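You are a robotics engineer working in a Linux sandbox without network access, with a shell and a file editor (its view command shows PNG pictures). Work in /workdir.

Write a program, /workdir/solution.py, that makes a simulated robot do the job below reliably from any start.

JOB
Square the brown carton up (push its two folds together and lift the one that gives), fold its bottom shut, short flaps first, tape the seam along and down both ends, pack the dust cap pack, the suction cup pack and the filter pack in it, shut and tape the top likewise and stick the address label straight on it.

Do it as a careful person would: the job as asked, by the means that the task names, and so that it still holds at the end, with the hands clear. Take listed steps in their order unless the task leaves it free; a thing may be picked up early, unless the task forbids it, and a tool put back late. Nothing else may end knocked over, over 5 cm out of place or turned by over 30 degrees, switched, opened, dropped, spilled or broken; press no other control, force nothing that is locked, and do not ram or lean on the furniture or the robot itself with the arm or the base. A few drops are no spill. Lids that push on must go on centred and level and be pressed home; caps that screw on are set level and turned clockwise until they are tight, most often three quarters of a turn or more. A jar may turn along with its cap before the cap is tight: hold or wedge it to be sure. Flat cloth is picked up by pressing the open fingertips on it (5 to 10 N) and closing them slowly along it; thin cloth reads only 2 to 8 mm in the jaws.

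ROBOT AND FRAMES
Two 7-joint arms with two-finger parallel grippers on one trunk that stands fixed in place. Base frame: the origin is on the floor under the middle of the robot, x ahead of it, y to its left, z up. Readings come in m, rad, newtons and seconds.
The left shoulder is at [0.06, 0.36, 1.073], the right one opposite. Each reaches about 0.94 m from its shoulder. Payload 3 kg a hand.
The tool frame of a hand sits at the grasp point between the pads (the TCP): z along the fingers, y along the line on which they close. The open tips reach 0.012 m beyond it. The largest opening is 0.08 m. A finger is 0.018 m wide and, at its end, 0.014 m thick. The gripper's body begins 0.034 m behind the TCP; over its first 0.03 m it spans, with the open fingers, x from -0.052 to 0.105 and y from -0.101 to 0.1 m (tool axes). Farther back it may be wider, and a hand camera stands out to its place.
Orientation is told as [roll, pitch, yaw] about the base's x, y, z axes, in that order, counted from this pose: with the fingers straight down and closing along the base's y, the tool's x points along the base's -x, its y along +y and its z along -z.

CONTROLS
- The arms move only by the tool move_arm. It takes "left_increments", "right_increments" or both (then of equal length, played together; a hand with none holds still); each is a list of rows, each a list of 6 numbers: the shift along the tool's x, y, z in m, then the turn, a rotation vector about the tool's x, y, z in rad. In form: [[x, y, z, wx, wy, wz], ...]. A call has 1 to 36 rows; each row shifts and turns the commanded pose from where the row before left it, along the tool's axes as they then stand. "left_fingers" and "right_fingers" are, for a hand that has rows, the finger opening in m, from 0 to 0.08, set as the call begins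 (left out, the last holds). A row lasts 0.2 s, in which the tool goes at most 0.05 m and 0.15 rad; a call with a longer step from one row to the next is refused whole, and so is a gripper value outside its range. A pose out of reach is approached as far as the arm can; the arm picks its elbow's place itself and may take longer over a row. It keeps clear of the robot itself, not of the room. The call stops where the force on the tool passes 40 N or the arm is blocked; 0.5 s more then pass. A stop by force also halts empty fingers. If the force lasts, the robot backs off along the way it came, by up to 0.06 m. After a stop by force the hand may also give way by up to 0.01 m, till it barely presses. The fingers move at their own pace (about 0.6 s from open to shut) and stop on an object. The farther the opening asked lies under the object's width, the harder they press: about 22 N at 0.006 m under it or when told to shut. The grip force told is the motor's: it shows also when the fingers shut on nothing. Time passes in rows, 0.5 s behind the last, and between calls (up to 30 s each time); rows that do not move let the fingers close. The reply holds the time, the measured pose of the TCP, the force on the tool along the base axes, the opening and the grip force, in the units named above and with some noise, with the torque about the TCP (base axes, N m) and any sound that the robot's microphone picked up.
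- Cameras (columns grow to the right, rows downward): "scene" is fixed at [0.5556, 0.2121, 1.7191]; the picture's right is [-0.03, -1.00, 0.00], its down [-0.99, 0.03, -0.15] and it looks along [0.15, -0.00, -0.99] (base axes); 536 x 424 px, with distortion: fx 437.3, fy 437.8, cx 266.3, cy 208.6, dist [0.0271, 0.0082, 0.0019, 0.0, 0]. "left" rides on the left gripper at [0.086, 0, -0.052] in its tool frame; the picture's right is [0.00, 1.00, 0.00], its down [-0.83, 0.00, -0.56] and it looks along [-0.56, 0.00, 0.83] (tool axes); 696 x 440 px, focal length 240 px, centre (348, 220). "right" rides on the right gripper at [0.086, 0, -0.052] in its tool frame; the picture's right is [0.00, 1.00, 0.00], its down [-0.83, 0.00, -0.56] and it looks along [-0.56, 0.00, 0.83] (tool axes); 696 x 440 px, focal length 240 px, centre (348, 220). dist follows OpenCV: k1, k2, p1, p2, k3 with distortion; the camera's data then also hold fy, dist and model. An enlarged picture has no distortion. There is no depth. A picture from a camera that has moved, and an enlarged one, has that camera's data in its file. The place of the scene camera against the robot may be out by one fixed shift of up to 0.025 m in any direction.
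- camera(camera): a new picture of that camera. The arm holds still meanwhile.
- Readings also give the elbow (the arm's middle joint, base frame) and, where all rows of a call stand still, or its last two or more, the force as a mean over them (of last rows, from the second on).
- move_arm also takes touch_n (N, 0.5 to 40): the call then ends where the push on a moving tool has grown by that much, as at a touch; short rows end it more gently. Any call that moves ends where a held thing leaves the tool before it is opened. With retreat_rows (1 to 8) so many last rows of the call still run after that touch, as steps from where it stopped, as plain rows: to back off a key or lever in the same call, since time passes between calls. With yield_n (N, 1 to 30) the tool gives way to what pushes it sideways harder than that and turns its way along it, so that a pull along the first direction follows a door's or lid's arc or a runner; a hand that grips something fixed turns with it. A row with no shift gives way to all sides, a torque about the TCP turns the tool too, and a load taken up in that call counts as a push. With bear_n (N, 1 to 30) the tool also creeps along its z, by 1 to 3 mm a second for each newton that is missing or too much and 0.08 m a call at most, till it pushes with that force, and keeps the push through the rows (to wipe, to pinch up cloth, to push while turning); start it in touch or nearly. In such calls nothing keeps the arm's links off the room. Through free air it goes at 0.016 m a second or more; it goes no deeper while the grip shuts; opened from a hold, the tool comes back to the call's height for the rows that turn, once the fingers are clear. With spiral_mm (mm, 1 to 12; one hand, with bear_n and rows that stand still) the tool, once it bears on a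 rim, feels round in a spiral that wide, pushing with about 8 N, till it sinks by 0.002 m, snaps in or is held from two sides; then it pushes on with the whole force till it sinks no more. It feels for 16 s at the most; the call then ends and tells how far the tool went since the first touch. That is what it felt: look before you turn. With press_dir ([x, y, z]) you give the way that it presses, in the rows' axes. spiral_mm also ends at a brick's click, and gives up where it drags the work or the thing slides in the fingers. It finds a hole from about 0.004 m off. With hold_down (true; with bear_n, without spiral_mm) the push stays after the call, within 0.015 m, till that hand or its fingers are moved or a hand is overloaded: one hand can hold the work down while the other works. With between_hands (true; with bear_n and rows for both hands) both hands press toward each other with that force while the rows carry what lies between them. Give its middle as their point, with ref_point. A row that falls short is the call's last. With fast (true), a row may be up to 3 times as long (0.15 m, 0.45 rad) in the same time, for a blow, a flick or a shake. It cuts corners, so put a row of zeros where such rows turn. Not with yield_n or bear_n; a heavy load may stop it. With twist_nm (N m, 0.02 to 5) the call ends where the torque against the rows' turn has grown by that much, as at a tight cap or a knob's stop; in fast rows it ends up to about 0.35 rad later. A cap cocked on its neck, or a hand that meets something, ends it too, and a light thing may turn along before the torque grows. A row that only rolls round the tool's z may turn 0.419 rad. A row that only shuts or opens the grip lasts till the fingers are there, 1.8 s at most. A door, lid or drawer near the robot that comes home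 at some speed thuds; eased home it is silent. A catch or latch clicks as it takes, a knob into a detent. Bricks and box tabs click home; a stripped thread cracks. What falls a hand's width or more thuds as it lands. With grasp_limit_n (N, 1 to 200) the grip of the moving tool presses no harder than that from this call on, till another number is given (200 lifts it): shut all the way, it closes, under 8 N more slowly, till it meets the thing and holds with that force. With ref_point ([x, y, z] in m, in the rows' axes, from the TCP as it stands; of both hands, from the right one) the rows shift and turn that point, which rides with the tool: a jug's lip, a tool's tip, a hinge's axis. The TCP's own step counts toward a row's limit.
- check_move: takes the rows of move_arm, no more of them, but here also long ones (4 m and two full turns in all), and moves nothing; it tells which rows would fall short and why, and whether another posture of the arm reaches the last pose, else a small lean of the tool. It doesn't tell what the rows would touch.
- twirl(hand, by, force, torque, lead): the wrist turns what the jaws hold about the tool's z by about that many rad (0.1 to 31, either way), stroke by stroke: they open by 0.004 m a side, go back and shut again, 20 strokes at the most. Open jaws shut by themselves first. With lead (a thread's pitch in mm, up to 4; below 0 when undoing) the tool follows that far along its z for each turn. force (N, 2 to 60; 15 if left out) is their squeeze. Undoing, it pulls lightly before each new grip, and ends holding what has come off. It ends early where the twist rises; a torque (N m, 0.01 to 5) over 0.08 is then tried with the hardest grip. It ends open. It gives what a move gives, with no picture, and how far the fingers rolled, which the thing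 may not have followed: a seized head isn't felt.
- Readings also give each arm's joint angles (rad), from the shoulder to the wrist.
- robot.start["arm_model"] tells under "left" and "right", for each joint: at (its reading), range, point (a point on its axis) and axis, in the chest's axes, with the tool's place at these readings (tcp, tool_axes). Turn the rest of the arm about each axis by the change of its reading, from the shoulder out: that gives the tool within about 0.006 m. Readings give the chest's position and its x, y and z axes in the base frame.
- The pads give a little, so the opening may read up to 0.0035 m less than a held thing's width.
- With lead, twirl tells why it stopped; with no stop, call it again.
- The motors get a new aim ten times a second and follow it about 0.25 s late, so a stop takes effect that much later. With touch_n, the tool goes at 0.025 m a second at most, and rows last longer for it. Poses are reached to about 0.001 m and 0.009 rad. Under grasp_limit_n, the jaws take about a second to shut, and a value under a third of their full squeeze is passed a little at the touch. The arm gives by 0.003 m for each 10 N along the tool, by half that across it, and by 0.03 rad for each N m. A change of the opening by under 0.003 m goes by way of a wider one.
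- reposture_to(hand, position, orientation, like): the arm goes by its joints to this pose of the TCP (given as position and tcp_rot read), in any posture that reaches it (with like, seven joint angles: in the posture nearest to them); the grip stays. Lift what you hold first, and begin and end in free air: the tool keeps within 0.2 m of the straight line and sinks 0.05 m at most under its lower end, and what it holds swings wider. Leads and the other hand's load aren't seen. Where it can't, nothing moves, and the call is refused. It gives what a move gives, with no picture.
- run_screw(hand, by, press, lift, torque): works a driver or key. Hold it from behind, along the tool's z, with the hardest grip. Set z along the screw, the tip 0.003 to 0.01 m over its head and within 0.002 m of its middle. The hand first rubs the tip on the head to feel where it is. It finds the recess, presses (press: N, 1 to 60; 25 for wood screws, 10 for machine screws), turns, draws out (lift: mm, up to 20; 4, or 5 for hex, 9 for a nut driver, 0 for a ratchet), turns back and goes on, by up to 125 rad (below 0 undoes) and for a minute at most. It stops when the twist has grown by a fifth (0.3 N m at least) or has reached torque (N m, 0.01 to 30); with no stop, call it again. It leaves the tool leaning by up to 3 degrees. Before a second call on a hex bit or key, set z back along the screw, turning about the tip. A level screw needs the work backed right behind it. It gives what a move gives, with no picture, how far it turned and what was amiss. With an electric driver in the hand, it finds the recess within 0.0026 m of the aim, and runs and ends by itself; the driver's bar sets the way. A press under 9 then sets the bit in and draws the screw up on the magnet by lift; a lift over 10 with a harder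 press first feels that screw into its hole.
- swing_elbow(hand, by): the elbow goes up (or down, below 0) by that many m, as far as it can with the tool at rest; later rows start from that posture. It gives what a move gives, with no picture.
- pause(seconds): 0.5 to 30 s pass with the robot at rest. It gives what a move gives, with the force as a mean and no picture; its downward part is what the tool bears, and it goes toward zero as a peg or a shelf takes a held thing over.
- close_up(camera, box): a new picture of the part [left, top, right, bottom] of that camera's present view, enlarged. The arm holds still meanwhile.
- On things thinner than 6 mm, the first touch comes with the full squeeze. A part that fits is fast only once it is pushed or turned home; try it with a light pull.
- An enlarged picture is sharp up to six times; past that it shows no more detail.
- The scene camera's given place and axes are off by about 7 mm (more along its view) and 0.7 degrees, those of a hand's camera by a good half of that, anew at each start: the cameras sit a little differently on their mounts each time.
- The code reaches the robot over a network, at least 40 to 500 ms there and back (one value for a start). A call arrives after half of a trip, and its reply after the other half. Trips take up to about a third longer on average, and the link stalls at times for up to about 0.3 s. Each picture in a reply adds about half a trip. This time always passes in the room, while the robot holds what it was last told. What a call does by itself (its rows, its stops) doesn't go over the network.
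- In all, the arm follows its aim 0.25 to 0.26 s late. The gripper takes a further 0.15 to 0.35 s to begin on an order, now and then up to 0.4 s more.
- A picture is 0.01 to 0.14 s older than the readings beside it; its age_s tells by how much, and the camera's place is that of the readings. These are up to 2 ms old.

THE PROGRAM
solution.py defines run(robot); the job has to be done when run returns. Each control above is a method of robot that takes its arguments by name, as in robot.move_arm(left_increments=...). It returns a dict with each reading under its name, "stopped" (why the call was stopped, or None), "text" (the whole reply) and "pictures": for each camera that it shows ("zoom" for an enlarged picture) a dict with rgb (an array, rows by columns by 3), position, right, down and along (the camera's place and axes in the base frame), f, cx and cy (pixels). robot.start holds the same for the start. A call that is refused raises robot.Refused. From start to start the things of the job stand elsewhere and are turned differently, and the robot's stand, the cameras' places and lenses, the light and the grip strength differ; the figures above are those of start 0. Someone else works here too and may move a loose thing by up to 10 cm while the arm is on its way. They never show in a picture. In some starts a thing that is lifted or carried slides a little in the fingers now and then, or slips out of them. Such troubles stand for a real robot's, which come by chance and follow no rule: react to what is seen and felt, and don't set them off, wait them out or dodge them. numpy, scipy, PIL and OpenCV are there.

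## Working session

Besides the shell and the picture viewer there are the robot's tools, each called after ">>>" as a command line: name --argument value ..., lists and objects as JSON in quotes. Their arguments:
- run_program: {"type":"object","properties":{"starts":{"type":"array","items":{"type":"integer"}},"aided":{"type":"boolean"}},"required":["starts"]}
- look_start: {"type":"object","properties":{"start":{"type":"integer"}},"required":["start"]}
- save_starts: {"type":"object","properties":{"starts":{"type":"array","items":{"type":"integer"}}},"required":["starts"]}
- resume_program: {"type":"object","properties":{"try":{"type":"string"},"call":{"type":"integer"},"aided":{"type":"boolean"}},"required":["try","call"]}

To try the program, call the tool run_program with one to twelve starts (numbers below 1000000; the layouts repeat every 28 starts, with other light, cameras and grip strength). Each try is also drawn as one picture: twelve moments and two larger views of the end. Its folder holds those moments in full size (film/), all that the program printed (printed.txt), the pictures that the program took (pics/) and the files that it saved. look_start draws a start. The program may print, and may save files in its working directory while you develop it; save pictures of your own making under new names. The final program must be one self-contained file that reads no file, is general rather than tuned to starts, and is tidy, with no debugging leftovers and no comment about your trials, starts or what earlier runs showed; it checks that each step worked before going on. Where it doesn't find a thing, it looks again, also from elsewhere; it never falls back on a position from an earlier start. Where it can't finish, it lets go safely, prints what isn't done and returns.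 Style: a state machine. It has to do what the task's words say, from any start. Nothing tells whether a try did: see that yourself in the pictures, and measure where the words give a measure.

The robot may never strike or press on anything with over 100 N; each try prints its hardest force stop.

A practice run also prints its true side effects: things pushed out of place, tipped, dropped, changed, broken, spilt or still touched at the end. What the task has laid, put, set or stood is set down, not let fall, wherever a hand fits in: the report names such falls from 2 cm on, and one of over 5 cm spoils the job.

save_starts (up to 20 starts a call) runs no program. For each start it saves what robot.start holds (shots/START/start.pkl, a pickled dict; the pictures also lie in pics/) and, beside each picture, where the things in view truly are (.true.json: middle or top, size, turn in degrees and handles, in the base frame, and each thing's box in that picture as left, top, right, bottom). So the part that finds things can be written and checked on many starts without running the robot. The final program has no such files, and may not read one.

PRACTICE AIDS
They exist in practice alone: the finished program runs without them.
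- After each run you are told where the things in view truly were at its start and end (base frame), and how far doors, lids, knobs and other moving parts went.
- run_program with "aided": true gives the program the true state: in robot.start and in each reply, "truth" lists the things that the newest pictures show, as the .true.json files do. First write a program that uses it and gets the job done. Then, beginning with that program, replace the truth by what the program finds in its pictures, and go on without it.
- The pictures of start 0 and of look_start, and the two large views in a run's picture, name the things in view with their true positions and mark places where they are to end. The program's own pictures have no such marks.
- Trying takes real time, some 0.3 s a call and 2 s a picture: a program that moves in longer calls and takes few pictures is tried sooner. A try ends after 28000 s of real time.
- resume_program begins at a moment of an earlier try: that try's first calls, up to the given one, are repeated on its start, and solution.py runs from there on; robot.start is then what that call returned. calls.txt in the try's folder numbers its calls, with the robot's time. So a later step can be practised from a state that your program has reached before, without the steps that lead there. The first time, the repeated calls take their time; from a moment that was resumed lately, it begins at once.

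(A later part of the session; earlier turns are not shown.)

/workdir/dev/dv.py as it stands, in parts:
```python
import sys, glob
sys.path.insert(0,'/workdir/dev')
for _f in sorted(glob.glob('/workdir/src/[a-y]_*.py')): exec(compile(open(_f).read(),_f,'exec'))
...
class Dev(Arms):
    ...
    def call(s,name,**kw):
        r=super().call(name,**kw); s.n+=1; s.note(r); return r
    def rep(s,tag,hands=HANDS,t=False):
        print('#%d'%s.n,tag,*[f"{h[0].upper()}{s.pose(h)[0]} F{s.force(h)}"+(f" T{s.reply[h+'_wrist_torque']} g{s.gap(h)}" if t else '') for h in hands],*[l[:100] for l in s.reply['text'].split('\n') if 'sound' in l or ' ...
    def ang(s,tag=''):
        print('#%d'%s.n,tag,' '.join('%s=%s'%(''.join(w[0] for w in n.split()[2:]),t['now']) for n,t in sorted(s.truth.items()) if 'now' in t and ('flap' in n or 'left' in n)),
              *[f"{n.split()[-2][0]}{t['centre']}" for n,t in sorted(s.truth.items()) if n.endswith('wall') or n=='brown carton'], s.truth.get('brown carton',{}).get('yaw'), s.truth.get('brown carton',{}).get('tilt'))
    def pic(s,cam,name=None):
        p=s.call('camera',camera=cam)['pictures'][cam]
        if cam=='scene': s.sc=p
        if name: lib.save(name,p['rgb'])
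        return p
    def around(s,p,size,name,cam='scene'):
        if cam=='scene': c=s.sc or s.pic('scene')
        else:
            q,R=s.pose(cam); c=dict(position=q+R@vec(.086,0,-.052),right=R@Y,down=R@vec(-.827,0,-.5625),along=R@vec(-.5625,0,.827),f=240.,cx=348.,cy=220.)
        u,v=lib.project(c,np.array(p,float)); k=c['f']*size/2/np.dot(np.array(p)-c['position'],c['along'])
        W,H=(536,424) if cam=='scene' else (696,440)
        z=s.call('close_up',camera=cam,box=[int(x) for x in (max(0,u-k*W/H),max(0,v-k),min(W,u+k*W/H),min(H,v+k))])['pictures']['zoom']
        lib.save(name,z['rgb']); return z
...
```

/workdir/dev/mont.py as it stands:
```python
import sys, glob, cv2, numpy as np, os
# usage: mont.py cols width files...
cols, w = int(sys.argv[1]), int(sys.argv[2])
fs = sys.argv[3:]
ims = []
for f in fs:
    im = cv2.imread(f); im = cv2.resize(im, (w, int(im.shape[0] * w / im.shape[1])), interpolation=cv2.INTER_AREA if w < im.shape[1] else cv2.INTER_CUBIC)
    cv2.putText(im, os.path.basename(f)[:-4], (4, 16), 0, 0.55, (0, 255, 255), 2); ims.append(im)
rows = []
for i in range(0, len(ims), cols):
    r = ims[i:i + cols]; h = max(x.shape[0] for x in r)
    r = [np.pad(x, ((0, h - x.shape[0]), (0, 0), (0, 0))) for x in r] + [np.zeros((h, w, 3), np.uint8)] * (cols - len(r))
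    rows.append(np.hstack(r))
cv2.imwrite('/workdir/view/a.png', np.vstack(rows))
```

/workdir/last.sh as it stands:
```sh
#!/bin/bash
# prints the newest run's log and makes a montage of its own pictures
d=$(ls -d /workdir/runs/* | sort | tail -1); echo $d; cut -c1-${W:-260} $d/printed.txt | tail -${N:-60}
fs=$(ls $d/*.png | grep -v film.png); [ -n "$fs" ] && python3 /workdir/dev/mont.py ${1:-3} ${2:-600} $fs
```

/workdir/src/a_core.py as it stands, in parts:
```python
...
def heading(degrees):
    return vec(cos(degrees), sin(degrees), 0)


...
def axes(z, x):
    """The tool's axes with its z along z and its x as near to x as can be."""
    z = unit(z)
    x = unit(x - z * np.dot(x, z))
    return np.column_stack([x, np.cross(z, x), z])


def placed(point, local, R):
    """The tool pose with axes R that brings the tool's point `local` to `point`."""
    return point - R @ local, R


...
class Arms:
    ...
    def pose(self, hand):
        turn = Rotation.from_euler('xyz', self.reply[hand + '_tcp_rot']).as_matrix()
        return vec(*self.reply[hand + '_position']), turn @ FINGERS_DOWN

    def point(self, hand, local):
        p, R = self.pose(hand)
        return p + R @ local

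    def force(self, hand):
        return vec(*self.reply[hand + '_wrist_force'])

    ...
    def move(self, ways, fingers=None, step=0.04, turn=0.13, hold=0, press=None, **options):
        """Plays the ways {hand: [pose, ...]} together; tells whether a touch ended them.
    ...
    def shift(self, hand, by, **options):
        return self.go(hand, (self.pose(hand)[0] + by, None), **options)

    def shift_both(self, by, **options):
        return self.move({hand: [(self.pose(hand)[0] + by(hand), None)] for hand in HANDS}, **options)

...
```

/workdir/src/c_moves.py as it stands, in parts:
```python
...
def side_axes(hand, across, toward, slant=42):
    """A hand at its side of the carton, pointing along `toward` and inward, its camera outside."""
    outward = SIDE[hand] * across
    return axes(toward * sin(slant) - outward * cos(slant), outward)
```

>>> resume_program --try "022_start10" --call 42 --aided true

```text
start 10: the program ran to its end; ended at 150 s after 15 calls; force stops 0; side effects: none; picture: runs/023_start10/film.png
truly, at the start (base frame, m): dust cap pack middle [0.645, 0.002, 0.76], turned -34.0 degrees; brown carton inside top [0.602, 0.356, 0.818], turned -89.0 degrees; suction cup pack middle [0.82, -0.082, 0.758], turned 80.0 degrees; filter pack middle [0.662, -0.128, 0.756], turned 153.0 degrees; address label middle [0.866, 0.04, 0.815], turned -85.0 degrees; brown carton left bottom flap middle [0.561, 0.391, 0.748], turned to 0.0 degrees (shut 90.0, open 0.0); brown carton left wall middle [0.644, 0.392, 0.748], turned to 2.0 degrees (shut 90.0, open 0.0); brown carton front bottom flap middle [0.558, 0.356, 0.742], turned to 0.0 degrees (shut 90.0, open 0.0); brown carton left top flap middle [0.726, 0.393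, 0.748], turned to 0.0 degrees (shut 90.0, open 0.0); brown carton front top flap middle [0.73, 0.358, 0.742], turned to 0.0 degrees (shut 90.0, open 0.0); brown carton back bottom flap middle [0.56, 0.206, 0.751], turned to 0.0 degrees (shut 90.0, open 0.0); brown carton back wall middle [0.646, 0.207, 0.751], turned to 178.0 degrees (shut 90.0, open 0.0); brown carton right bottom flap middle [0.564, 0.171, 0.744], turned to -0.0 degrees (shut 90.0, open 0.0); brown carton right wall middle [0.647, 0.172, 0.744], turned to 2.0 degrees (shut 90.0, open 0.0); brown carton back top flap middle [0.732, 0.208, 0.751], turned to 0.0 degrees (shut 90.0, open 0.0); brown carton right top flap middle [0.729, 0.173, 0.744], turned to -0.0 degrees (shut 90.0, open 0.0)
truly, at the end (base frame, m): brown carton middle [0.634, 0.276, 0.864], turned -176.0 degrees; brown carton inside top [0.639, 0.2, 0.906], turned -176.0 degrees; filter pack middle [0.662, -0.128, 0.756], turned 153.0 degrees; address label middle [0.866, 0.04, 0.815], turned -85.0 degrees; brown carton back wall middle [0.647, 0.123, 0.864], turned to 89.4 degrees (shut 90.0, open 0.0); brown carton back top flap middle [0.646, 0.124, 0.778], turned to 0.9 degrees (shut 90.0, open 0.0); brown carton front bottom flap middle [0.634, 0.276, 0.95], turned to 0.0 degrees (shut 90.0, open 0.0); brown carton front top flap middle [0.634, 0.276, 0.778], turned to 0.0 degrees (shut 90.0, open 0.0); brown carton back bottom flap middle [0.646, 0.123, 0.95], turned to -0.0 degrees (shut 90.0, open 0.0); brown carton left wall middle [0.752, 0.207, 0.864], turned to 90.6 degrees (shut 90.0, open 0.0); brown carton left top flap middle [0.752, 0.207, 0.782], turned to 0.0 degrees (shut 90.0, open 0.0); brown carton left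 bottom flap middle [0.752, 0.207, 0.946], turned to 0.0 degrees (shut 90.0, open 0.0); brown carton right wall middle [0.529, 0.192, 0.864], turned to 90.6 degrees (shut 90.0, open 0.0); brown carton right top flap middle [0.529, 0.192, 0.782], turned to 1.1 degrees (shut 90.0, open 0.0); brown carton right bottom flap middle [0.529, 0.192, 0.946], turned to 0.4 degrees (shut 90.0, open 0.0); label feeder middle [0.892, 0.042, 0.777], turned -85.0 degrees
truly, parts that move: brown carton left bottom flap turns from 90 (shut) to 0 (open) degrees: 0 at the start, 0 to 0 on the way, 0 at the end; brown carton left wall turns from 90 (shut) to 0 (open) degrees: 2 at the start, 2 to 134.1 on the way, 90.6 at the end; brown carton front bottom flap turns from 90 (shut) to 0 (open) degrees: 0 at the start, 0 to 0 on the way, 0 at the end; brown carton left top flap turns from 90 (shut) to 0 (open) degrees: 0 at the start, 0 to 0 on the way, 0 at the end; brown carton front top flap turns from 90 (shut) to 0 (open) degrees: 0 at the start, 0 to 0 on the way, 0 at the end; brown carton back bottom flap turns from 90 (shut) to 0 (open) degrees: 0 at the start, 0 to 0 on the way, -0 at the end; brown carton back wall turns from 90 (shut) to 0 (open) degrees: 178 at the start, 45.9 to 178 on the way, 89.4 at the end; brown carton right bottom flap turns from 90 (shut) to 0 (open) degrees: -0 at the start, -0 to 0.4 on the way, 0.4 at the end
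#3 near L[0.6375 0.2976 0.8692] F[ 0.8 -0.1 -0.4] R[0.6526 0.0727 0.8749] F[-1.   0.5 -0.7]
#3  bbf=-0.0 btf=-0.0 fbf=0.0 ftf=0.0 lbf=0.0 ltf=0.0 lw=93.2 rbf=0.4 rtf=1.1 b[0.64, 0.262, 0.853] b[0.653, 0.109, 0.853] l[0.647, 0.18, 0.965] r[0.646, 0.192, 0.742] 95.0 93
#4 close L[0.6391 0.2786 0.8744] F[0.  0.1 0.3] R[0.6543 0.0884 0.8738] F[-0.5 -0.1  0.6]
#5 squeeze L[0.6391 0.2763 0.8746] F[-1.   7.2  0.5] T[-0.05, 0.02, 0.03] g0.04 R[0.6553 0.0901 0.8744] F[ 0.7 -6.9  0.7] T[-0.01, 0.01, 0.02] g0.0398
#5  bbf=-0.0 btf=-0.0 fbf=0.0 ftf=0.0 lbf=0.0 ltf=0.0 lw=90.4 rbf=0.4 rtf=1.1 b[0.64, 0.26, 0.854] b[0.654, 0.107, 0.854] l[0.647, 0.182, 0.965] r[0.647, 0.184, 0.742] 101.0 90
[0.6415 0.2615 0.874 ]
[0.6555 0.1051 0.8738]
#7 turned L[0.6557 0.2941 0.873 ] F[-0.1  6.9 -0.4] T[0.06, 0.02, 0.06] g0.04 R[0.6685 0.1075 0.8683] F[ 0.1 -7.3  0. ] T[0.0, 0.01, 0.0] g0.0396
#8  bbf=-0.0 btf=-0.0 fbf=0.0 ftf=0.0 lbf=0.0 ltf=0.0 lw=90.4 rbf=0.4 rtf=1.1 b[0.636, 0.276, 0.872] b[0.646, 0.123, 0.868] l[0.753, 0.206, 0.871] r[0.529, 0.192, 0.87] -176.0 92
#9 down L[0.6553 0.2942 0.8686] F[-0.7  7.  -0.2] R[0.6679 0.1077 0.8662] F[ 0.2 -6.2  0.1]
#10 down L[0.6562 0.294  0.8668] F[ 0.1  7.9 -0.2] R[0.6686 0.1073 0.8638] F[ 0.2 -6.8  1.7]
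#11 down L[0.6546 0.2945 0.8646] F[-0.6  8.3  1.2] R[0.6685 0.108  0.8623] F[-0.3 -6.6  5.5]
#13  bbf=-0.0 btf=0.9 fbf=0.0 ftf=0.0 lbf=0.0 ltf=0.0 lw=90.6 rbf=0.4 rtf=1.1 b[0.634, 0.276, 0.864] b[0.647, 0.123, 0.864] l[0.752, 0.207, 0.864] r[0.529, 0.192, 0.864] -176.0 90
calls 15
```

```bash
cd /workdir; cp solution.py dev/stand1.py; N=0 ./last.sh 4 470
```

```text
/workdir/runs/023_start10
```

View /workdir/view/a.png

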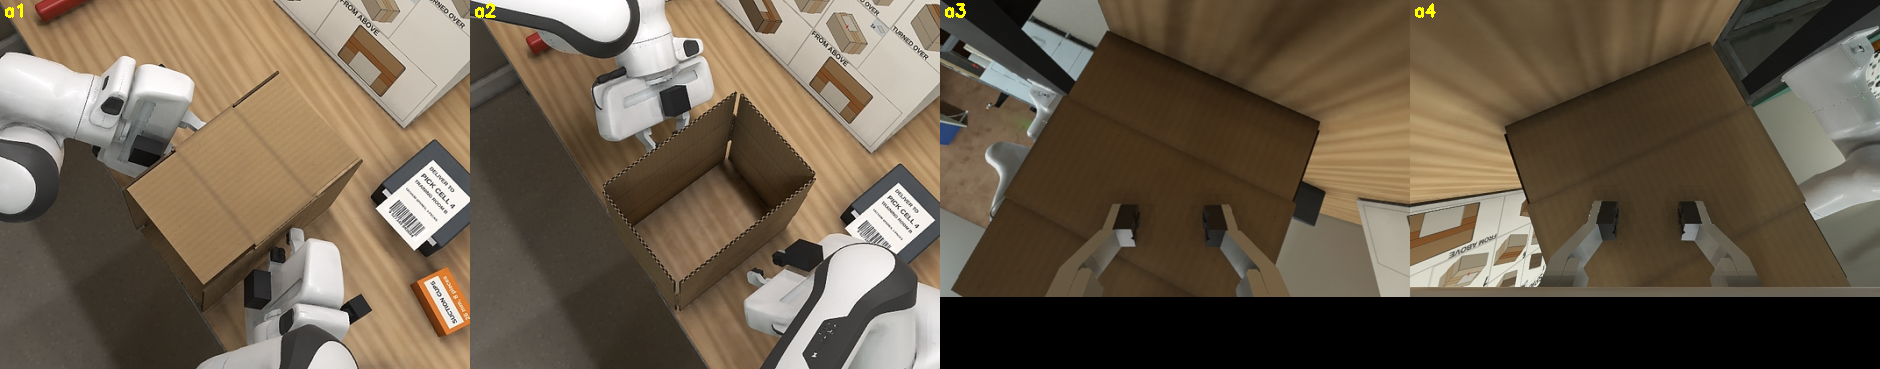

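```bash
cd /workdir; cat > solution.py <<'E'
import sys; sys.path.insert(0,'/workdir/dev')
from dv import *
@dev
def run(b):
    b.pic('scene')
    K=vec(.6405,.1995,.864); n=heading(4.2); a=np.cross(Z,n)
    def seq(*ps): return {h:[p[h] for p in ps] for h in HANDS}
    def short(al,r=0.04,off=0.0,lean=20):
        o={}
        for h in HANDS:
            out=SIDE[h]*n; R=axes(-Z*cos(lean)-out*sin(lean),SIDE[h]*a)
            along=Z*cos(al)-out*sin(al); nor=out*cos(al)+Z*sin(al)
            p=K+0.112*out+0.0445*Z+r*along+nor*(off+0.002+0.007*abs(sin(al-90+lean)))
            o[h]=placed(p,vec(0,-0.047*np.sign(R[:,1]@out),0.012),R)
        return o
    b.shift_both(lambda h:SIDE[h]*0.03*a+0.17*Z)
    b.move(seq(short(0,.16,.012),short(0,.045,.012)),fingers=0.08); b.rep('near'); b.ang()
    a0=0
    for al in (15,45,75,90,105,120):
        b.move(seq(*[short(x) for x in np.linspace(a0,al,int((al-a0)/5)+1)[1:]]),hold=4); a0=al; b.rep(al); b.pic('scene'); b.ang()
    b.around(K,0.5,'a1')
    b.move(seq(*[short(x) for x in range(115,45,-5)]),hold=4); b.rep('back'); b.pic('scene'); b.ang()
    b.around(K,0.5,'a2')
E
```

```text
(no output)
```

>>> resume_program --try "023_start10" --call 57 --aided true

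```text
start 10: the program ran to its end; ended at 155 s after 4 calls; force stops 0; side effects: none; picture: runs/024_start10/film.png
truly, at the start (base frame, m): dust cap pack middle [0.645, 0.002, 0.76], turned -34.0 degrees; brown carton inside top [0.602, 0.356, 0.818], turned -89.0 degrees; suction cup pack middle [0.82, -0.082, 0.758], turned 80.0 degrees; filter pack middle [0.662, -0.128, 0.756], turned 153.0 degrees; address label middle [0.866, 0.04, 0.815], turned -85.0 degrees; brown carton left bottom flap middle [0.561, 0.391, 0.748], turned to 0.0 degrees (shut 90.0, open 0.0); brown carton left wall middle [0.644, 0.392, 0.748], turned to 2.0 degrees (shut 90.0, open 0.0); brown carton front bottom flap middle [0.558, 0.356, 0.742], turned to 0.0 degrees (shut 90.0, open 0.0); brown carton left top flap middle [0.726, 0.393, 0.748], turned to 0.0 degrees (shut 90.0, open 0.0); brown carton front top flap middle [0.73, 0.358, 0.742], turned to 0.0 degrees (shut 90.0, open 0.0); brown carton back bottom flap middle [0.56, 0.206, 0.751], turned to 0.0 degrees (shut 90.0, open 0.0); brown carton back wall middle [0.646, 0.207, 0.751], turned to 178.0 degrees (shut 90.0, open 0.0); brown carton right bottom flap middle [0.564, 0.171, 0.744], turned to -0.0 degrees (shut 90.0, open 0.0); brown carton right wall middle [0.647, 0.172, 0.744], turned to 2.0 degrees (shut 90.0, open 0.0); brown carton back top flap middle [0.732, 0.208, 0.751], turned to 0.0 degrees (shut 90.0, open 0.0); brown carton right top flap middle [0.729, 0.173, 0.744], turned to -0.0 degrees (shut 90.0, open 0.0)
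truly, at the end (base frame, m): brown carton middle [0.634, 0.276, 0.864], turned -176.0 degrees; dust cap pack middle [0.58, -0.169, 0.76], turned 90.0 degrees; brown carton inside top [0.64, 0.199, 0.906], turned -176.0 degrees; suction cup pack middle [0.82, -0.082, 0.758], turned 80.0 degrees; filter pack middle [0.662, -0.128, 0.756], turned 153.0 degrees; address label middle [0.866, 0.04, 0.815], turned -85.0 degrees; brown carton left bottom flap middle [0.751, 0.207, 0.946], turned to 0.0 degrees (shut 90.0, open 0.0); brown carton right bottom flap middle [0.529, 0.191, 0.946], turned to 0.4 degrees (shut 90.0, open 0.0); brown carton front bottom flap middle [0.634, 0.276, 0.95], turned to 0.0 degrees (shut 90.0, open 0.0); brown carton back bottom flap middle [0.646, 0.123, 0.95], turned to -0.0 degrees (shut 90.0, open 0.0); brown carton left wall middle [0.751, 0.207, 0.864], turned to 90.1 degrees (shut 90.0, open 0.0); brown carton right wall middle [0.528, 0.191, 0.864], turned to 90.1 degrees (shut 90.0, open 0.0); brown carton back wall middle [0.646, 0.123, 0.864], turned to 89.9 degrees (shut 90.0, open 0.0); brown carton left top flap middle [0.751, 0.207, 0.782], turned to 0.0 degrees (shut 90.0, open 0.0); brown carton right top flap middle [0.529, 0.191, 0.782], turned to 1.1 degrees (shut 90.0, open 0.0); brown carton front top flap middle [0.634, 0.276, 0.778], turned to 0.1 degrees (shut 90.0, open 0.0)
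truly, parts that move: brown carton left bottom flap turns from 90 (shut) to 0 (open) degrees: 0 at the start, 0 to 0 on the way, 0 at the end; brown carton left wall turns from 90 (shut) to 0 (open) degrees: 2 at the start, 2 to 93.3 on the way, 90.1 at the end; brown carton front bottom flap turns from 90 (shut) to 0 (open) degrees: 0 at the start, 0 to 0 on the way, 0 at the end; brown carton left top flap turns from 90 (shut) to 0 (open) degrees: 0 at the start, 0 to 0 on the way, 0 at the end; brown carton front top flap turns from 90 (shut) to 0 (open) degrees: 0 at the start, 0 to 0.1 on the way, 0.1 at the end; brown carton back bottom flap turns from 90 (shut) to 0 (open) degrees: 0 at the start, 0 to 0 on the way, -0 at the end; brown carton back wall turns from 90 (shut) to 0 (open) degrees: 178 at the start, 86.7 to 178 on the way, 89.9 at the end; brown carton right bottom flap turns from 90 (shut) to 0 (open) degrees: -0 at the start, -0 to 0.4 on the way, 0.4 at the end
TROUBLE a pose was out of reach ['left hand out of reach, approached as far as the arm can: row 7 (row 7: the arm is stretched; short by 0.018 m and 0.07 rad)']
#3 at L[0.7708 0.2517 1.0514] F[-0.2 -0.6 -1.2] T[-0.01, -0.02, 0.01] g0.0798 R[0.5096 0.1559 1.0567] F[ 1.2 -0.2 -0.6] T[0.04, 0.05, 0.03] g0.0796
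#3  bbf=-0.0 btf=0.5 fbf=0.0 ftf=0.1 lbf=0.0 ltf=0.0 lw=90.1 rbf=0.4 rtf=1.1 b[0.634, 0.276, 0.864] b[0.646, 0.123, 0.864] l[0.751, 0.207, 0.864] r[0.528, 0.191, 0.864] -176.0 90
calls 4
```

```bash
cd /workdir; python3 - <<'E'
s=open('solution.py').read()
s=s.replace("def short(al,r=0.04,off=0.0,lean=20):\n","def short(al,r=0.04,off=0.0):\n        lean=np.interp(al,[20,90],[-3,15])\n").replace("short(0,.16,.012),short(0,.045,.012)","short(0,.13,.008),short(0,.045,.008)").replace("0.03*a+0.17*Z","0.03*a+0.17*Z-0.03*n")
open('solution.py','w').write(s)
E
```

```text
(no output)
```

>>> resume_program --try "023_start10" --call 57 --aided true

```text
start 10: the program ran to its end; ended at 176 s after 19 calls; force stops 0; side effects: none; picture: runs/025_start10/film.png
truly, at the start (base frame, m): dust cap pack middle [0.645, 0.002, 0.76], turned -34.0 degrees; brown carton inside top [0.602, 0.356, 0.818], turned -89.0 degrees; suction cup pack middle [0.82, -0.082, 0.758], turned 80.0 degrees; filter pack middle [0.662, -0.128, 0.756], turned 153.0 degrees; address label middle [0.866, 0.04, 0.815], turned -85.0 degrees; brown carton left bottom flap middle [0.561, 0.391, 0.748], turned to 0.0 degrees (shut 90.0, open 0.0); brown carton left wall middle [0.644, 0.392, 0.748], turned to 2.0 degrees (shut 90.0, open 0.0); brown carton front bottom flap middle [0.558, 0.356, 0.742], turned to 0.0 degrees (shut 90.0, open 0.0); brown carton left top flap middle [0.726, 0.393, 0.748], turned to 0.0 degrees (shut 90.0, open 0.0); brown carton front top flap middle [0.73, 0.358, 0.742], turned to 0.0 degrees (shut 90.0, open 0.0); brown carton back bottom flap middle [0.56, 0.206, 0.751], turned to 0.0 degrees (shut 90.0, open 0.0); brown carton back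 wall middle [0.646, 0.207, 0.751], turned to 178.0 degrees (shut 90.0, open 0.0); brown carton right bottom flap middle [0.564, 0.171, 0.744], turned to -0.0 degrees (shut 90.0, open 0.0); brown carton right wall middle [0.647, 0.172, 0.744], turned to 2.0 degrees (shut 90.0, open 0.0); brown carton back top flap middle [0.732, 0.208, 0.751], turned to 0.0 degrees (shut 90.0, open 0.0); brown carton right top flap middle [0.729, 0.173, 0.744], turned to -0.0 degrees (shut 90.0, open 0.0)
truly, at the end (base frame, m): brown carton middle [0.635, 0.276, 0.864], turned -176.0 degrees; dust cap pack middle [0.58, -0.169, 0.76], turned 90.0 degrees; brown carton inside top [0.641, 0.199, 0.906], turned -176.0 degrees; suction cup pack middle [0.82, -0.082, 0.758], turned 80.0 degrees; filter pack middle [0.662, -0.128, 0.756], turned 153.0 degrees; address label middle [0.866, 0.04, 0.815], turned -85.0 degrees; brown carton right bottom flap middle [0.563, 0.194, 0.924], turned to 65.6 degrees (shut 90.0, open 0.0); brown carton left bottom flap middle [0.717, 0.205, 0.924], turned to 65.3 degrees (shut 90.0, open 0.0); brown carton left wall middle [0.752, 0.207, 0.864], turned to 89.4 degrees (shut 90.0, open 0.0); brown carton right wall middle [0.529, 0.191, 0.864], turned to 89.4 degrees (shut 90.0, open 0.0); brown carton back bottom flap middle [0.645, 0.123, 0.95], turned to -0.0 degrees (shut 90.0, open 0.0); brown carton front bottom flap middle [0.635, 0.276, 0.95], turned to 0.0 degrees (shut 90.0, open 0.0); brown carton left top flap middle [0.752, 0.207, 0.782], turned to 0.0 degrees (shut 90.0, open 0.0); brown carton right top flap middle [0.529, 0.192, 0.782], turned to 1.1 degrees (shut 90.0, open 0.0); brown carton back wall middle [0.645, 0.123, 0.864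], turned to 90.6 degrees (shut 90.0, open 0.0); brown carton front top flap middle [0.636, 0.275, 0.778], turned to 0.8 degrees (shut 90.0, open 0.0)
truly, parts that move: brown carton left bottom flap turns from 90 (shut) to 0 (open) degrees: 0 at the start, 0 to 116.5 on the way, 65.3 at the end; brown carton left wall turns from 90 (shut) to 0 (open) degrees: 2 at the start, 2 to 90.1 on the way, 89.4 at the end; brown carton front bottom flap turns from 90 (shut) to 0 (open) degrees: 0 at the start, 0 to 0 on the way, 0 at the end; brown carton left top flap turns from 90 (shut) to 0 (open) degrees: 0 at the start, 0 to 0 on the way, 0 at the end; brown carton front top flap turns from 90 (shut) to 0 (open) degrees: 0 at the start, 0 to 1.1 on the way, 0.8 at the end; brown carton back bottom flap turns from 90 (shut) to 0 (open) degrees: 0 at the start, 0 to 0 on the way, -0 at the end; brown carton back wall turns from 90 (shut) to 0 (open) degrees: 178 at the start, 89.9 to 178 on the way, 90.6 at the end; brown carton right bottom flap turns from 90 (shut) to 0 (open) degrees: -0 at the start, -0 to 119.5 on the way, 65.6 at the end
#3 near L[0.8142 0.2114 0.9684] F[-0.1 -0.9  1.1] R[0.4678 0.1858 0.9698] F[-0.8 -0.1  0.7]
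#3  bbf=-0.0 btf=0.5 fbf=0.0 ftf=0.1 lbf=2.3 ltf=0.0 lw=89.9 rbf=3.3 rtf=1.1 b[0.634, 0.276, 0.864] b[0.646, 0.122, 0.864] l[0.751, 0.207, 0.864] r[0.528, 0.191, 0.864] -176.0 90
#4 15 L[0.7968 0.2122 0.9645] F[ 2.4 -0.5  2.9] R[0.4831 0.1872 0.9643] F[-3.5 -0.4  0.6]
#5  bbf=-0.0 btf=0.2 fbf=0.0 ftf=0.7 lbf=15.8 ltf=0.0 lw=89.7 rbf=15.9 rtf=1.1 b[0.634, 0.276, 0.864] b[0.646, 0.123, 0.864] l[0.751, 0.208, 0.864] r[0.528, 0.191, 0.864] -176.0 90
#6 45 L[0.7774 0.2101 0.9497] F[7.1 0.6 0.5] R[0.5029 0.1893 0.9499] F[-6.6 -0.9  0.1]
#7  bbf=-0.0 btf=1.0 fbf=0.0 ftf=0.7 lbf=43.3 ltf=0.0 lw=89.9 rbf=43.5 rtf=1.1 b[0.635, 0.277, 0.864] b[0.645, 0.123, 0.864] l[0.752, 0.208, 0.864] r[0.528, 0.192, 0.864] -176.0 90
#8 75 L[0.7632 0.2075 0.9249] F[3.9 0.1 2.5] R[0.5199 0.1899 0.9265] F[-4.  -0.5  1.9]
#9  bbf=-0.0 btf=1.1 fbf=0.0 ftf=0.7 lbf=72.8 ltf=0.0 lw=90.1 rbf=70.8 rtf=1.1 b[0.636, 0.276, 0.864] b[0.647, 0.123, 0.864] l[0.753, 0.207, 0.864] r[0.53, 0.192, 0.864] -176.0 90
#10 90 L[0.7595 0.2075 0.9137] F[3.5 0.7 5. ] R[0.5216 0.1904 0.9135] F[-0.1  1.4  5.1]
#11  bbf=-0.0 btf=0.9 fbf=0.0 ftf=0.7 lbf=85.9 ltf=0.0 lw=90.1 rbf=85.6 rtf=1.1 b[0.635, 0.276, 0.864] b[0.646, 0.123, 0.864] l[0.752, 0.207, 0.864] r[0.529, 0.192, 0.864] -176.0 90
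#12 105 L[0.7603 0.2089 0.9006] F[-1.4  0.6  4.7] R[0.5209 0.1912 0.9029] F[1.8 0.1 3.3]
#13  bbf=-0.0 btf=0.9 fbf=0.0 ftf=1.1 lbf=107.1 ltf=0.0 lw=89.8 rbf=103.7 rtf=1.1 b[0.635, 0.277, 0.864] b[0.645, 0.124, 0.864] l[0.752, 0.208, 0.864] r[0.529, 0.193, 0.864] -176.0 90
#14 120 L[0.7618 0.2091 0.8958] F[0.4 1.6 5.6] R[0.5183 0.1904 0.8938] F[ 0.2 -0.9  4.9]
#15  bbf=-0.0 btf=0.6 fbf=0.0 ftf=1.1 lbf=116.5 ltf=0.0 lw=89.8 rbf=119.5 rtf=1.1 b[0.635, 0.277, 0.864] b[0.645, 0.123, 0.864] l[0.752, 0.208, 0.864] r[0.529, 0.192, 0.864] -176.0 90
#17 back L[0.7741 0.2087 0.9429] F[ 0.   0.4 -0.1] R[0.5075 0.1908 0.9446] F[-0.2  0.1  1. ]
#18  bbf=-0.0 btf=0.6 fbf=0.0 ftf=0.8 lbf=65.3 ltf=0.0 lw=89.4 rbf=65.6 rtf=1.1 b[0.635, 0.276, 0.864] b[0.645, 0.123, 0.864] l[0.752, 0.207, 0.864] r[0.529, 0.191, 0.864] -176.0 90
calls 19
```

```bash
cd /workdir; cp solution.py dev/short1.py; cat > solution.py <<'E'
import sys; sys.path.insert(0,'/workdir/dev')
from dv import *
@dev
def run(b):
    b.pic('scene')
    K=vec(.6405,.1995,.864); n=heading(4.2); a=np.cross(Z,n)
    def seq(*ps): return {h:[p[h] for p in ps] for h in HANDS}
    def lng(al,r=0.05,off=0.0,sl=50):
        o={}
        for h in HANDS:
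            out=SIDE[h]*a; R=side_axes(h,a,-Z,sl)
            along=Z*cos(al)-out*sin(al); nor=out*cos(al)+Z*sin(al)
            p=K+0.0765*out+0.0485*Z+r*along+nor*(off+0.002+0.009*abs(sin(al-sl)))
            o[h]=placed(p,vec(0,0,0.012),R)
        return o
    b.shift_both(lambda h:0.09*Z)
    b.move(seq(lng(0,.12,.07),lng(0,.05,.01)),fingers=0.06); b.rep('near')
    a0=0
    for al in (10,20,35,60,80,88,92):
        b.move(seq(*[lng(x) for x in np.linspace(a0,al,int((al-a0)/4)+1)[1:]]),hold=4); a0=al; b.rep(al); b.pic('scene'); b.ang()
    b.around(K,0.5,'a1')
    b.call('pause',seconds=30)
    b.move(seq(*[lng(x) for x in range(85,35,-5)]),hold=4); b.rep('back'); b.pic('scene'); b.ang()
    b.around(K,0.5,'a2')
E
```

```text
(no output)
```

>>> resume_program --try "025_start10" --call 76 --aided true

```text
start 10: the program ran to its end; ended at 187 s after 9 calls; force stops 1, the hardest at 44 N; side effects: spares carton back bottom is still touched; spares carton front bottom is still touched; picture: runs/026_start10/film.png
truly, at the start (base frame, m): dust cap pack middle [0.645, 0.002, 0.76], turned -34.0 degrees; brown carton inside top [0.602, 0.356, 0.818], turned -89.0 degrees; suction cup pack middle [0.82, -0.082, 0.758], turned 80.0 degrees; filter pack middle [0.662, -0.128, 0.756], turned 153.0 degrees; address label middle [0.866, 0.04, 0.815], turned -85.0 degrees; brown carton left bottom flap middle [0.561, 0.391, 0.748], turned to 0.0 degrees (shut 90.0, open 0.0); brown carton left wall middle [0.644, 0.392, 0.748], turned to 2.0 degrees (shut 90.0, open 0.0); brown carton front bottom flap middle [0.558, 0.356, 0.742], turned to 0.0 degrees (shut 90.0, open 0.0); brown carton left top flap middle [0.726, 0.393, 0.748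], turned to 0.0 degrees (shut 90.0, open 0.0); brown carton front top flap middle [0.73, 0.358, 0.742], turned to 0.0 degrees (shut 90.0, open 0.0); brown carton back bottom flap middle [0.56, 0.206, 0.751], turned to 0.0 degrees (shut 90.0, open 0.0); brown carton back wall middle [0.646, 0.207, 0.751], turned to 178.0 degrees (shut 90.0, open 0.0); brown carton right bottom flap middle [0.564, 0.171, 0.744], turned to -0.0 degrees (shut 90.0, open 0.0); brown carton right wall middle [0.647, 0.172, 0.744], turned to 2.0 degrees (shut 90.0, open 0.0); brown carton back top flap middle [0.732, 0.208, 0.751], turned to 0.0 degrees (shut 90.0, open 0.0); brown carton right top flap middle [0.729, 0.173, 0.744], turned to -0.0 degrees (shut 90.0, open 0.0)
truly, at the end (base frame, m): brown carton middle [0.638, 0.277, 0.865], turned -176.0 degrees; dust cap pack middle [0.58, -0.169, 0.76], turned 90.0 degrees; brown carton inside top [0.644, 0.2, 0.907], turned -176.0 degrees; suction cup pack middle [0.82, -0.082, 0.758], turned 80.0 degrees; filter pack middle [0.662, -0.128, 0.756], turned 153.0 degrees; address label middle [0.866, 0.04, 0.815], turned -85.0 degrees; brown carton front bottom flap middle [0.638, 0.272, 0.951], turned to 6.3 degrees (shut 90.0, open 0.0); brown carton back bottom flap middle [0.65, 0.127, 0.95], turned to 6.2 degrees (shut 90.0, open 0.0); brown carton back wall middle [0.65, 0.124, 0.864], turned to 90.1 degrees (shut 90.0, open 0.0); brown carton right bottom flap middle [0.567, 0.194, 0.924], turned to 65.6 degrees (shut 90.0, open 0.0); brown carton left bottom flap middle [0.721, 0.206, 0.925], turned to 65.3 degrees (shut 90.0, open 0.0); brown carton right wall middle [0.533, 0.191, 0.864], turned to 89.9 degrees (shut 90.0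, open 0.0); brown carton left wall middle [0.756, 0.209, 0.864], turned to 89.9 degrees (shut 90.0, open 0.0); brown carton front top flap middle [0.638, 0.277, 0.779], turned to 0.7 degrees (shut 90.0, open 0.0); brown carton back top flap middle [0.65, 0.125, 0.778], turned to 1.0 degrees (shut 90.0, open 0.0); brown carton right top flap middle [0.533, 0.192, 0.782], turned to 1.1 degrees (shut 90.0, open 0.0)
truly, parts that move: brown carton left bottom flap turns from 90 (shut) to 0 (open) degrees: 0 at the start, 0 to 116.5 on the way, 65.3 at the end; brown carton left wall turns from 90 (shut) to 0 (open) degrees: 2 at the start, 2 to 90.1 on the way, 89.9 at the end; brown carton front bottom flap turns from 90 (shut) to 0 (open) degrees: 0 at the start, 0 to 6.7 on the way, 6.3 at the end; brown carton left top flap turns from 90 (shut) to 0 (open) degrees: 0 at the start, 0 to 0 on the way, 0 at the end; brown carton front top flap turns from 90 (shut) to 0 (open) degrees: 0 at the start, 0 to 1.1 on the way, 0.7 at the end; brown carton back bottom flap turns from 90 (shut) to 0 (open) degrees: 0 at the start, 0 to 6.7 on the way, 6.2 at the end; brown carton back wall turns from 90 (shut) to 0 (open) degrees: 178 at the start, 89.9 to 178 on the way, 90.1 at the end; brown carton right bottom flap turns from 90 (shut) to 0 (open) degrees: -0 at the start, -0 to 119.5 on the way, 65.6 at the end
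#3 near L[0.6346 0.3011 0.9711] F[-0.4  1.  -0.5] R[0.6479 0.0925 0.9689] F[-0.7 -0.6 -0.7]
#4 10 L[0.635  0.2859 0.9728] F[-1.2  8.4 -0.4] R[0.6488 0.1126 0.9731] F[ 1.  -8.6 -0.8]
#5  bbf=6.4 btf=0.9 fbf=6.4 ftf=0.7 lbf=65.4 ltf=0.0 lw=89.9 rbf=65.7 rtf=1.1 b[0.636, 0.276, 0.865] b[0.647, 0.123, 0.865] l[0.753, 0.207, 0.866] r[0.53, 0.192, 0.865] -176.0 90
#6 20 L[0.6363 0.2854 0.9731] F[-1.3 33.2  0. ] R[0.6509 0.1134 0.9729] F[  2.5 -33.3   0. ]
#7  bbf=6.7 btf=0.9 fbf=6.7 ftf=0.7 lbf=65.6 ltf=0.0 lw=89.9 rbf=65.9 rtf=1.1 b[0.638, 0.277, 0.865] b[0.65, 0.123, 0.865] l[0.755, 0.208, 0.866] r[0.532, 0.191, 0.864] -176.0 90
TROUBLE stopped in row 2 (left hand): the force on the tool passed its limit at 44 N (the readings are from after the stop); the commanded pose is now the measured one []
#8 at L[0.6371 0.2862 0.9725] F[-0.1  3.2 -0.4] T[0.06, 0.01, -0.02] g0.0604 R[0.6517 0.113  0.9728] F[-0.5 -2.9 -0.2] T[-0.03, 0.03, 0.06] g0.0598
#8  bbf=6.2 btf=1.0 fbf=6.3 ftf=0.7 lbf=65.3 ltf=0.0 lw=89.9 rbf=65.7 rtf=1.1 b[0.638, 0.277, 0.865] b[0.65, 0.124, 0.864] l[0.756, 0.209, 0.864] r[0.533, 0.191, 0.864] -176.0 90
calls 9
```

```bash
cd /workdir; cp solution.py dev/long1.py; python3 - <<'E'
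s=open('dev/short1.py').read()
s=s[:s.index("    b.shift_both(")]+'''    a0=120
    for al in (126,132,138,144):
        b.move(seq(*[short(x) for x in np.linspace(a0,al,3)[1:]]),hold=4); a0=al; b.rep(al); b.ang()
        if max(np.linalg.norm(b.force(h)) for h in HANDS)>11: break
    for i in range(3): b.call('pause',seconds=10); b.rep('hold')
    b.move(seq(*[short(x) for x in range(a0-5,55,-5)]),hold=4); b.rep('back'); b.pic('scene'); b.ang()
    b.call('pause',seconds=30); b.ang()
'''
open('solution.py','w').write(s)
E
```

```text
(no output)
```

>>> resume_program --try "025_start10" --call 72 --aided true

```text
start 10: the program ran to its end; ended at 247 s after 11 calls; force stops 0; side effects: none; picture: runs/027_start10/film.png
truly, at the start (base frame, m): dust cap pack middle [0.645, 0.002, 0.76], turned -34.0 degrees; brown carton inside top [0.602, 0.356, 0.818], turned -89.0 degrees; suction cup pack middle [0.82, -0.082, 0.758], turned 80.0 degrees; filter pack middle [0.662, -0.128, 0.756], turned 153.0 degrees; address label middle [0.866, 0.04, 0.815], turned -85.0 degrees; brown carton left bottom flap middle [0.561, 0.391, 0.748], turned to 0.0 degrees (shut 90.0, open 0.0); brown carton left wall middle [0.644, 0.392, 0.748], turned to 2.0 degrees (shut 90.0, open 0.0); brown carton front bottom flap middle [0.558, 0.356, 0.742], turned to 0.0 degrees (shut 90.0, open 0.0); brown carton left top flap middle [0.726, 0.393, 0.748], turned to 0.0 degrees (shut 90.0, open 0.0); brown carton front top flap middle [0.73, 0.358, 0.742], turned to 0.0 degrees (shut 90.0, open 0.0); brown carton back bottom flap middle [0.56, 0.206, 0.751], turned to 0.0 degrees (shut 90.0, open 0.0); brown carton back wall middle [0.646, 0.207, 0.751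], turned to 178.0 degrees (shut 90.0, open 0.0); brown carton right bottom flap middle [0.564, 0.171, 0.744], turned to -0.0 degrees (shut 90.0, open 0.0); brown carton right wall middle [0.647, 0.172, 0.744], turned to 2.0 degrees (shut 90.0, open 0.0); brown carton back top flap middle [0.732, 0.208, 0.751], turned to 0.0 degrees (shut 90.0, open 0.0); brown carton right top flap middle [0.729, 0.173, 0.744], turned to -0.0 degrees (shut 90.0, open 0.0)
truly, at the end (base frame, m): brown carton middle [0.634, 0.277, 0.864], turned -175.0 degrees; dust cap pack middle [0.58, -0.169, 0.76], turned 90.0 degrees; brown carton inside top [0.641, 0.201, 0.906], turned -175.0 degrees; suction cup pack middle [0.82, -0.082, 0.758], turned 80.0 degrees; filter pack middle [0.662, -0.128, 0.756], turned 153.0 degrees; address label middle [0.866, 0.04, 0.815], turned -85.0 degrees; brown carton right bottom flap middle [0.566, 0.194, 0.91], turned to 87.2 degrees (shut 90.0, open 0.0); brown carton left bottom flap middle [0.713, 0.207, 0.91], turned to 87.1 degrees (shut 90.0, open 0.0); brown carton right wall middle [0.528, 0.191, 0.864], turned to 89.2 degrees (shut 90.0, open 0.0); brown carton left wall middle [0.751, 0.21, 0.864], turned to 89.2 degrees (shut 90.0, open 0.0); brown carton back bottom flap middle [0.645, 0.124, 0.95], turned to -0.0 degrees (shut 90.0, open 0.0); brown carton front bottom flap middle [0.634, 0.277, 0.95], turned to 0.0 degrees (shut 90.0, open 0.0); brown carton right top flap middle [0.529, 0.192, 0.782], turned to 1.1 degrees (shut 90.0, open 0.0); brown carton left top flap middle [0.751, 0.21, 0.782], turned to 0.0 degrees (shut 90.0, open 0.0); brown carton back wall middle [0.645, 0.124, 0.864], turned to 90.8 degrees (shut 90.0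, open 0.0); brown carton back top flap middle [0.645, 0.125, 0.778], turned to 0.8 degrees (shut 90.0, open 0.0)
truly, parts that move: brown carton left bottom flap turns from 90 (shut) to 0 (open) degrees: 0 at the start, 0 to 143.5 on the way, 87.1 at the end; brown carton left wall turns from 90 (shut) to 0 (open) degrees: 2 at the start, 2 to 90.1 on the way, 89.2 at the end; brown carton front bottom flap turns from 90 (shut) to 0 (open) degrees: 0 at the start, 0 to 0 on the way, 0 at the end; brown carton left top flap turns from 90 (shut) to 0 (open) degrees: 0 at the start, 0 to 0 on the way, 0 at the end; brown carton front top flap turns from 90 (shut) to 0 (open) degrees: 0 at the start, 0 to 1.1 on the way, 0.9 at the end; brown carton back bottom flap turns from 90 (shut) to 0 (open) degrees: 0 at the start, 0 to 0 on the way, -0 at the end; brown carton back wall turns from 90 (shut) to 0 (open) degrees: 178 at the start, 89.9 to 178 on the way, 90.8 at the end; brown carton right bottom flap turns from 90 (shut) to 0 (open) degrees: -0 at the start, -0 to 143.6 on the way, 87.2 at the end
#2 126 L[0.7635 0.2072 0.8894] F[-1.1 -0.6  3.6] R[0.5175 0.191  0.8902] F[ 1.6 -0.1  3.6]
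#2  bbf=-0.0 btf=0.7 fbf=0.0 lbf=126.3 ltf=0.0 lw=89.8 rbf=125.0 rtf=1.1 b[0.635, 0.277, 0.864] b[0.645, 0.123, 0.864] l[0.752, 0.207, 0.864] r[0.529, 0.192, 0.864] -176.0 90
#3 132 L[0.7652 0.2088 0.8866] F[-2.1 -1.1  3.2] R[0.5152 0.1901 0.8871] F[2.2 1.1 2.9]
#3  bbf=-0.0 btf=0.7 fbf=0.0 lbf=131.3 ltf=0.0 lw=89.5 rbf=131.4 rtf=1.1 b[0.635, 0.277, 0.864] b[0.645, 0.124, 0.864] l[0.752, 0.209, 0.864] r[0.529, 0.192, 0.864] -176.0 90
#4 138 L[0.7682 0.2093 0.8834] F[-2.2 -0.3  4.2] R[0.5132 0.1901 0.8839] F[1.5 0.4 4.4]
#4  bbf=-0.0 btf=0.7 fbf=0.0 lbf=138.4 ltf=0.0 lw=89.3 rbf=136.9 rtf=1.1 b[0.635, 0.277, 0.864] b[0.645, 0.124, 0.864] l[0.752, 0.209, 0.864] r[0.529, 0.192, 0.864] -176.0 90
#5 144 L[0.7702 0.2092 0.8804] F[-0.8 -0.7  3.5] R[0.511  0.1897 0.8802] F[1.5 0.8 4. ]
#5  bbf=-0.0 btf=0.7 fbf=0.0 lbf=143.4 ltf=0.0 lw=89.3 rbf=143.4 rtf=1.1 b[0.635, 0.277, 0.864] b[0.645, 0.124, 0.864] l[0.752, 0.209, 0.864] r[0.529, 0.192, 0.864] -176.0 90
#6 hold L[0.7702 0.2092 0.8803] F[-1.7 -0.2  3.9] R[0.511  0.1897 0.8801] F[1.4 0.3 3.3]
#7 hold L[0.7702 0.2092 0.8803] F[-1.2 -0.6  3.8] R[0.511  0.1896 0.8801] F[ 1.5 -0.2  4.6]
#8 hold L[0.7702 0.2092 0.8802] F[-2.4  0.2  3. ] R[0.511  0.1896 0.8801] F[1.5 0.4 4. ]
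#9 back L[0.769  0.2089 0.9393] F[ 0.3 -0.5 -0.4] R[0.5112 0.1909 0.9377] F[ 0.3 -0.1  0.3]
#10  bbf=-0.0 btf=0.8 fbf=0.0 lbf=87.1 ltf=0.0 lw=89.2 rbf=87.2 rtf=1.1 b[0.634, 0.277, 0.864] b[0.645, 0.124, 0.864] l[0.751, 0.21, 0.864] r[0.528, 0.191, 0.864] -175.0 90
#11  bbf=-0.0 btf=0.8 fbf=0.0 lbf=87.1 ltf=0.0 lw=89.2 rbf=87.2 rtf=1.1 b[0.634, 0.277, 0.864] b[0.645, 0.124, 0.864] l[0.751, 0.21, 0.864] r[0.528, 0.191, 0.864] -175.0 90
calls 11
```

```bash
cd /workdir; cat > solution.py <<'E'
import sys; sys.path.insert(0,'/workdir/dev')
from dv import *
@dev
def run(b):
    b.pic('scene')
    K=vec(.6395,.2005,.864); n=heading(4.6); a=np.cross(Z,n)
    def seq(*ps): return {h:[p[h] for p in ps] for h in HANDS}
    def lng(al,r=0.055,off=0.0,sl=43):
        o={}
        for h in HANDS:
            out=SIDE[h]*a; R=side_axes(h,a,-Z,sl)
            along=Z*cos(al)-out*sin(al); nor=out*cos(al)+Z*sin(al)
            p=K+0.0765*out+0.0485*Z+r*along+nor*(off+0.002+0.009*abs(sin(al-sl)))+0.02*n
            o[h]=placed(p,vec(0,0,0.012),R)
        return o
    b.shift_both(lambda h:0.09*Z)
    b.move(seq(lng(0,.12,.07),lng(0,.055,.01)),fingers=0.03); b.rep('near')
    a0=0
    for al in (12,24,60,80,88,92):
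        b.move(seq(*[lng(x) for x in np.linspace(a0,al,int((al-a0)/4)+1)[1:]]),hold=4); a0=al; b.rep(al); b.pic('scene'); b.ang()
    b.around(K,0.5,'a1')
    EDGE=vec(0.009,0,0.012); R=b.pose('right')[1]
    print(b.point('right',EDGE),b.point('left',EDGE))
    d=(K-b.point('right',EDGE))@a
    b.shift('right',d*a,step=0.003,hold=3,bear_n=7,press=-Z); b.rep('slid'); b.pic('scene'); b.ang()
    b.shift('right',0*a,hold=8,bear_n=14,press=-Z); b.rep('bear')
    b.shift('left',0.02*Z,step=0.003); b.shift('left',0.08*Z+0.15*a); b.rep('left off',t=True); b.pic('scene'); b.ang()
    print(b.point('right',EDGE))
    b.around(K+.05*Z,0.3,'a2'); b.pic('left','a3')
E
```

```text
(no output)
```

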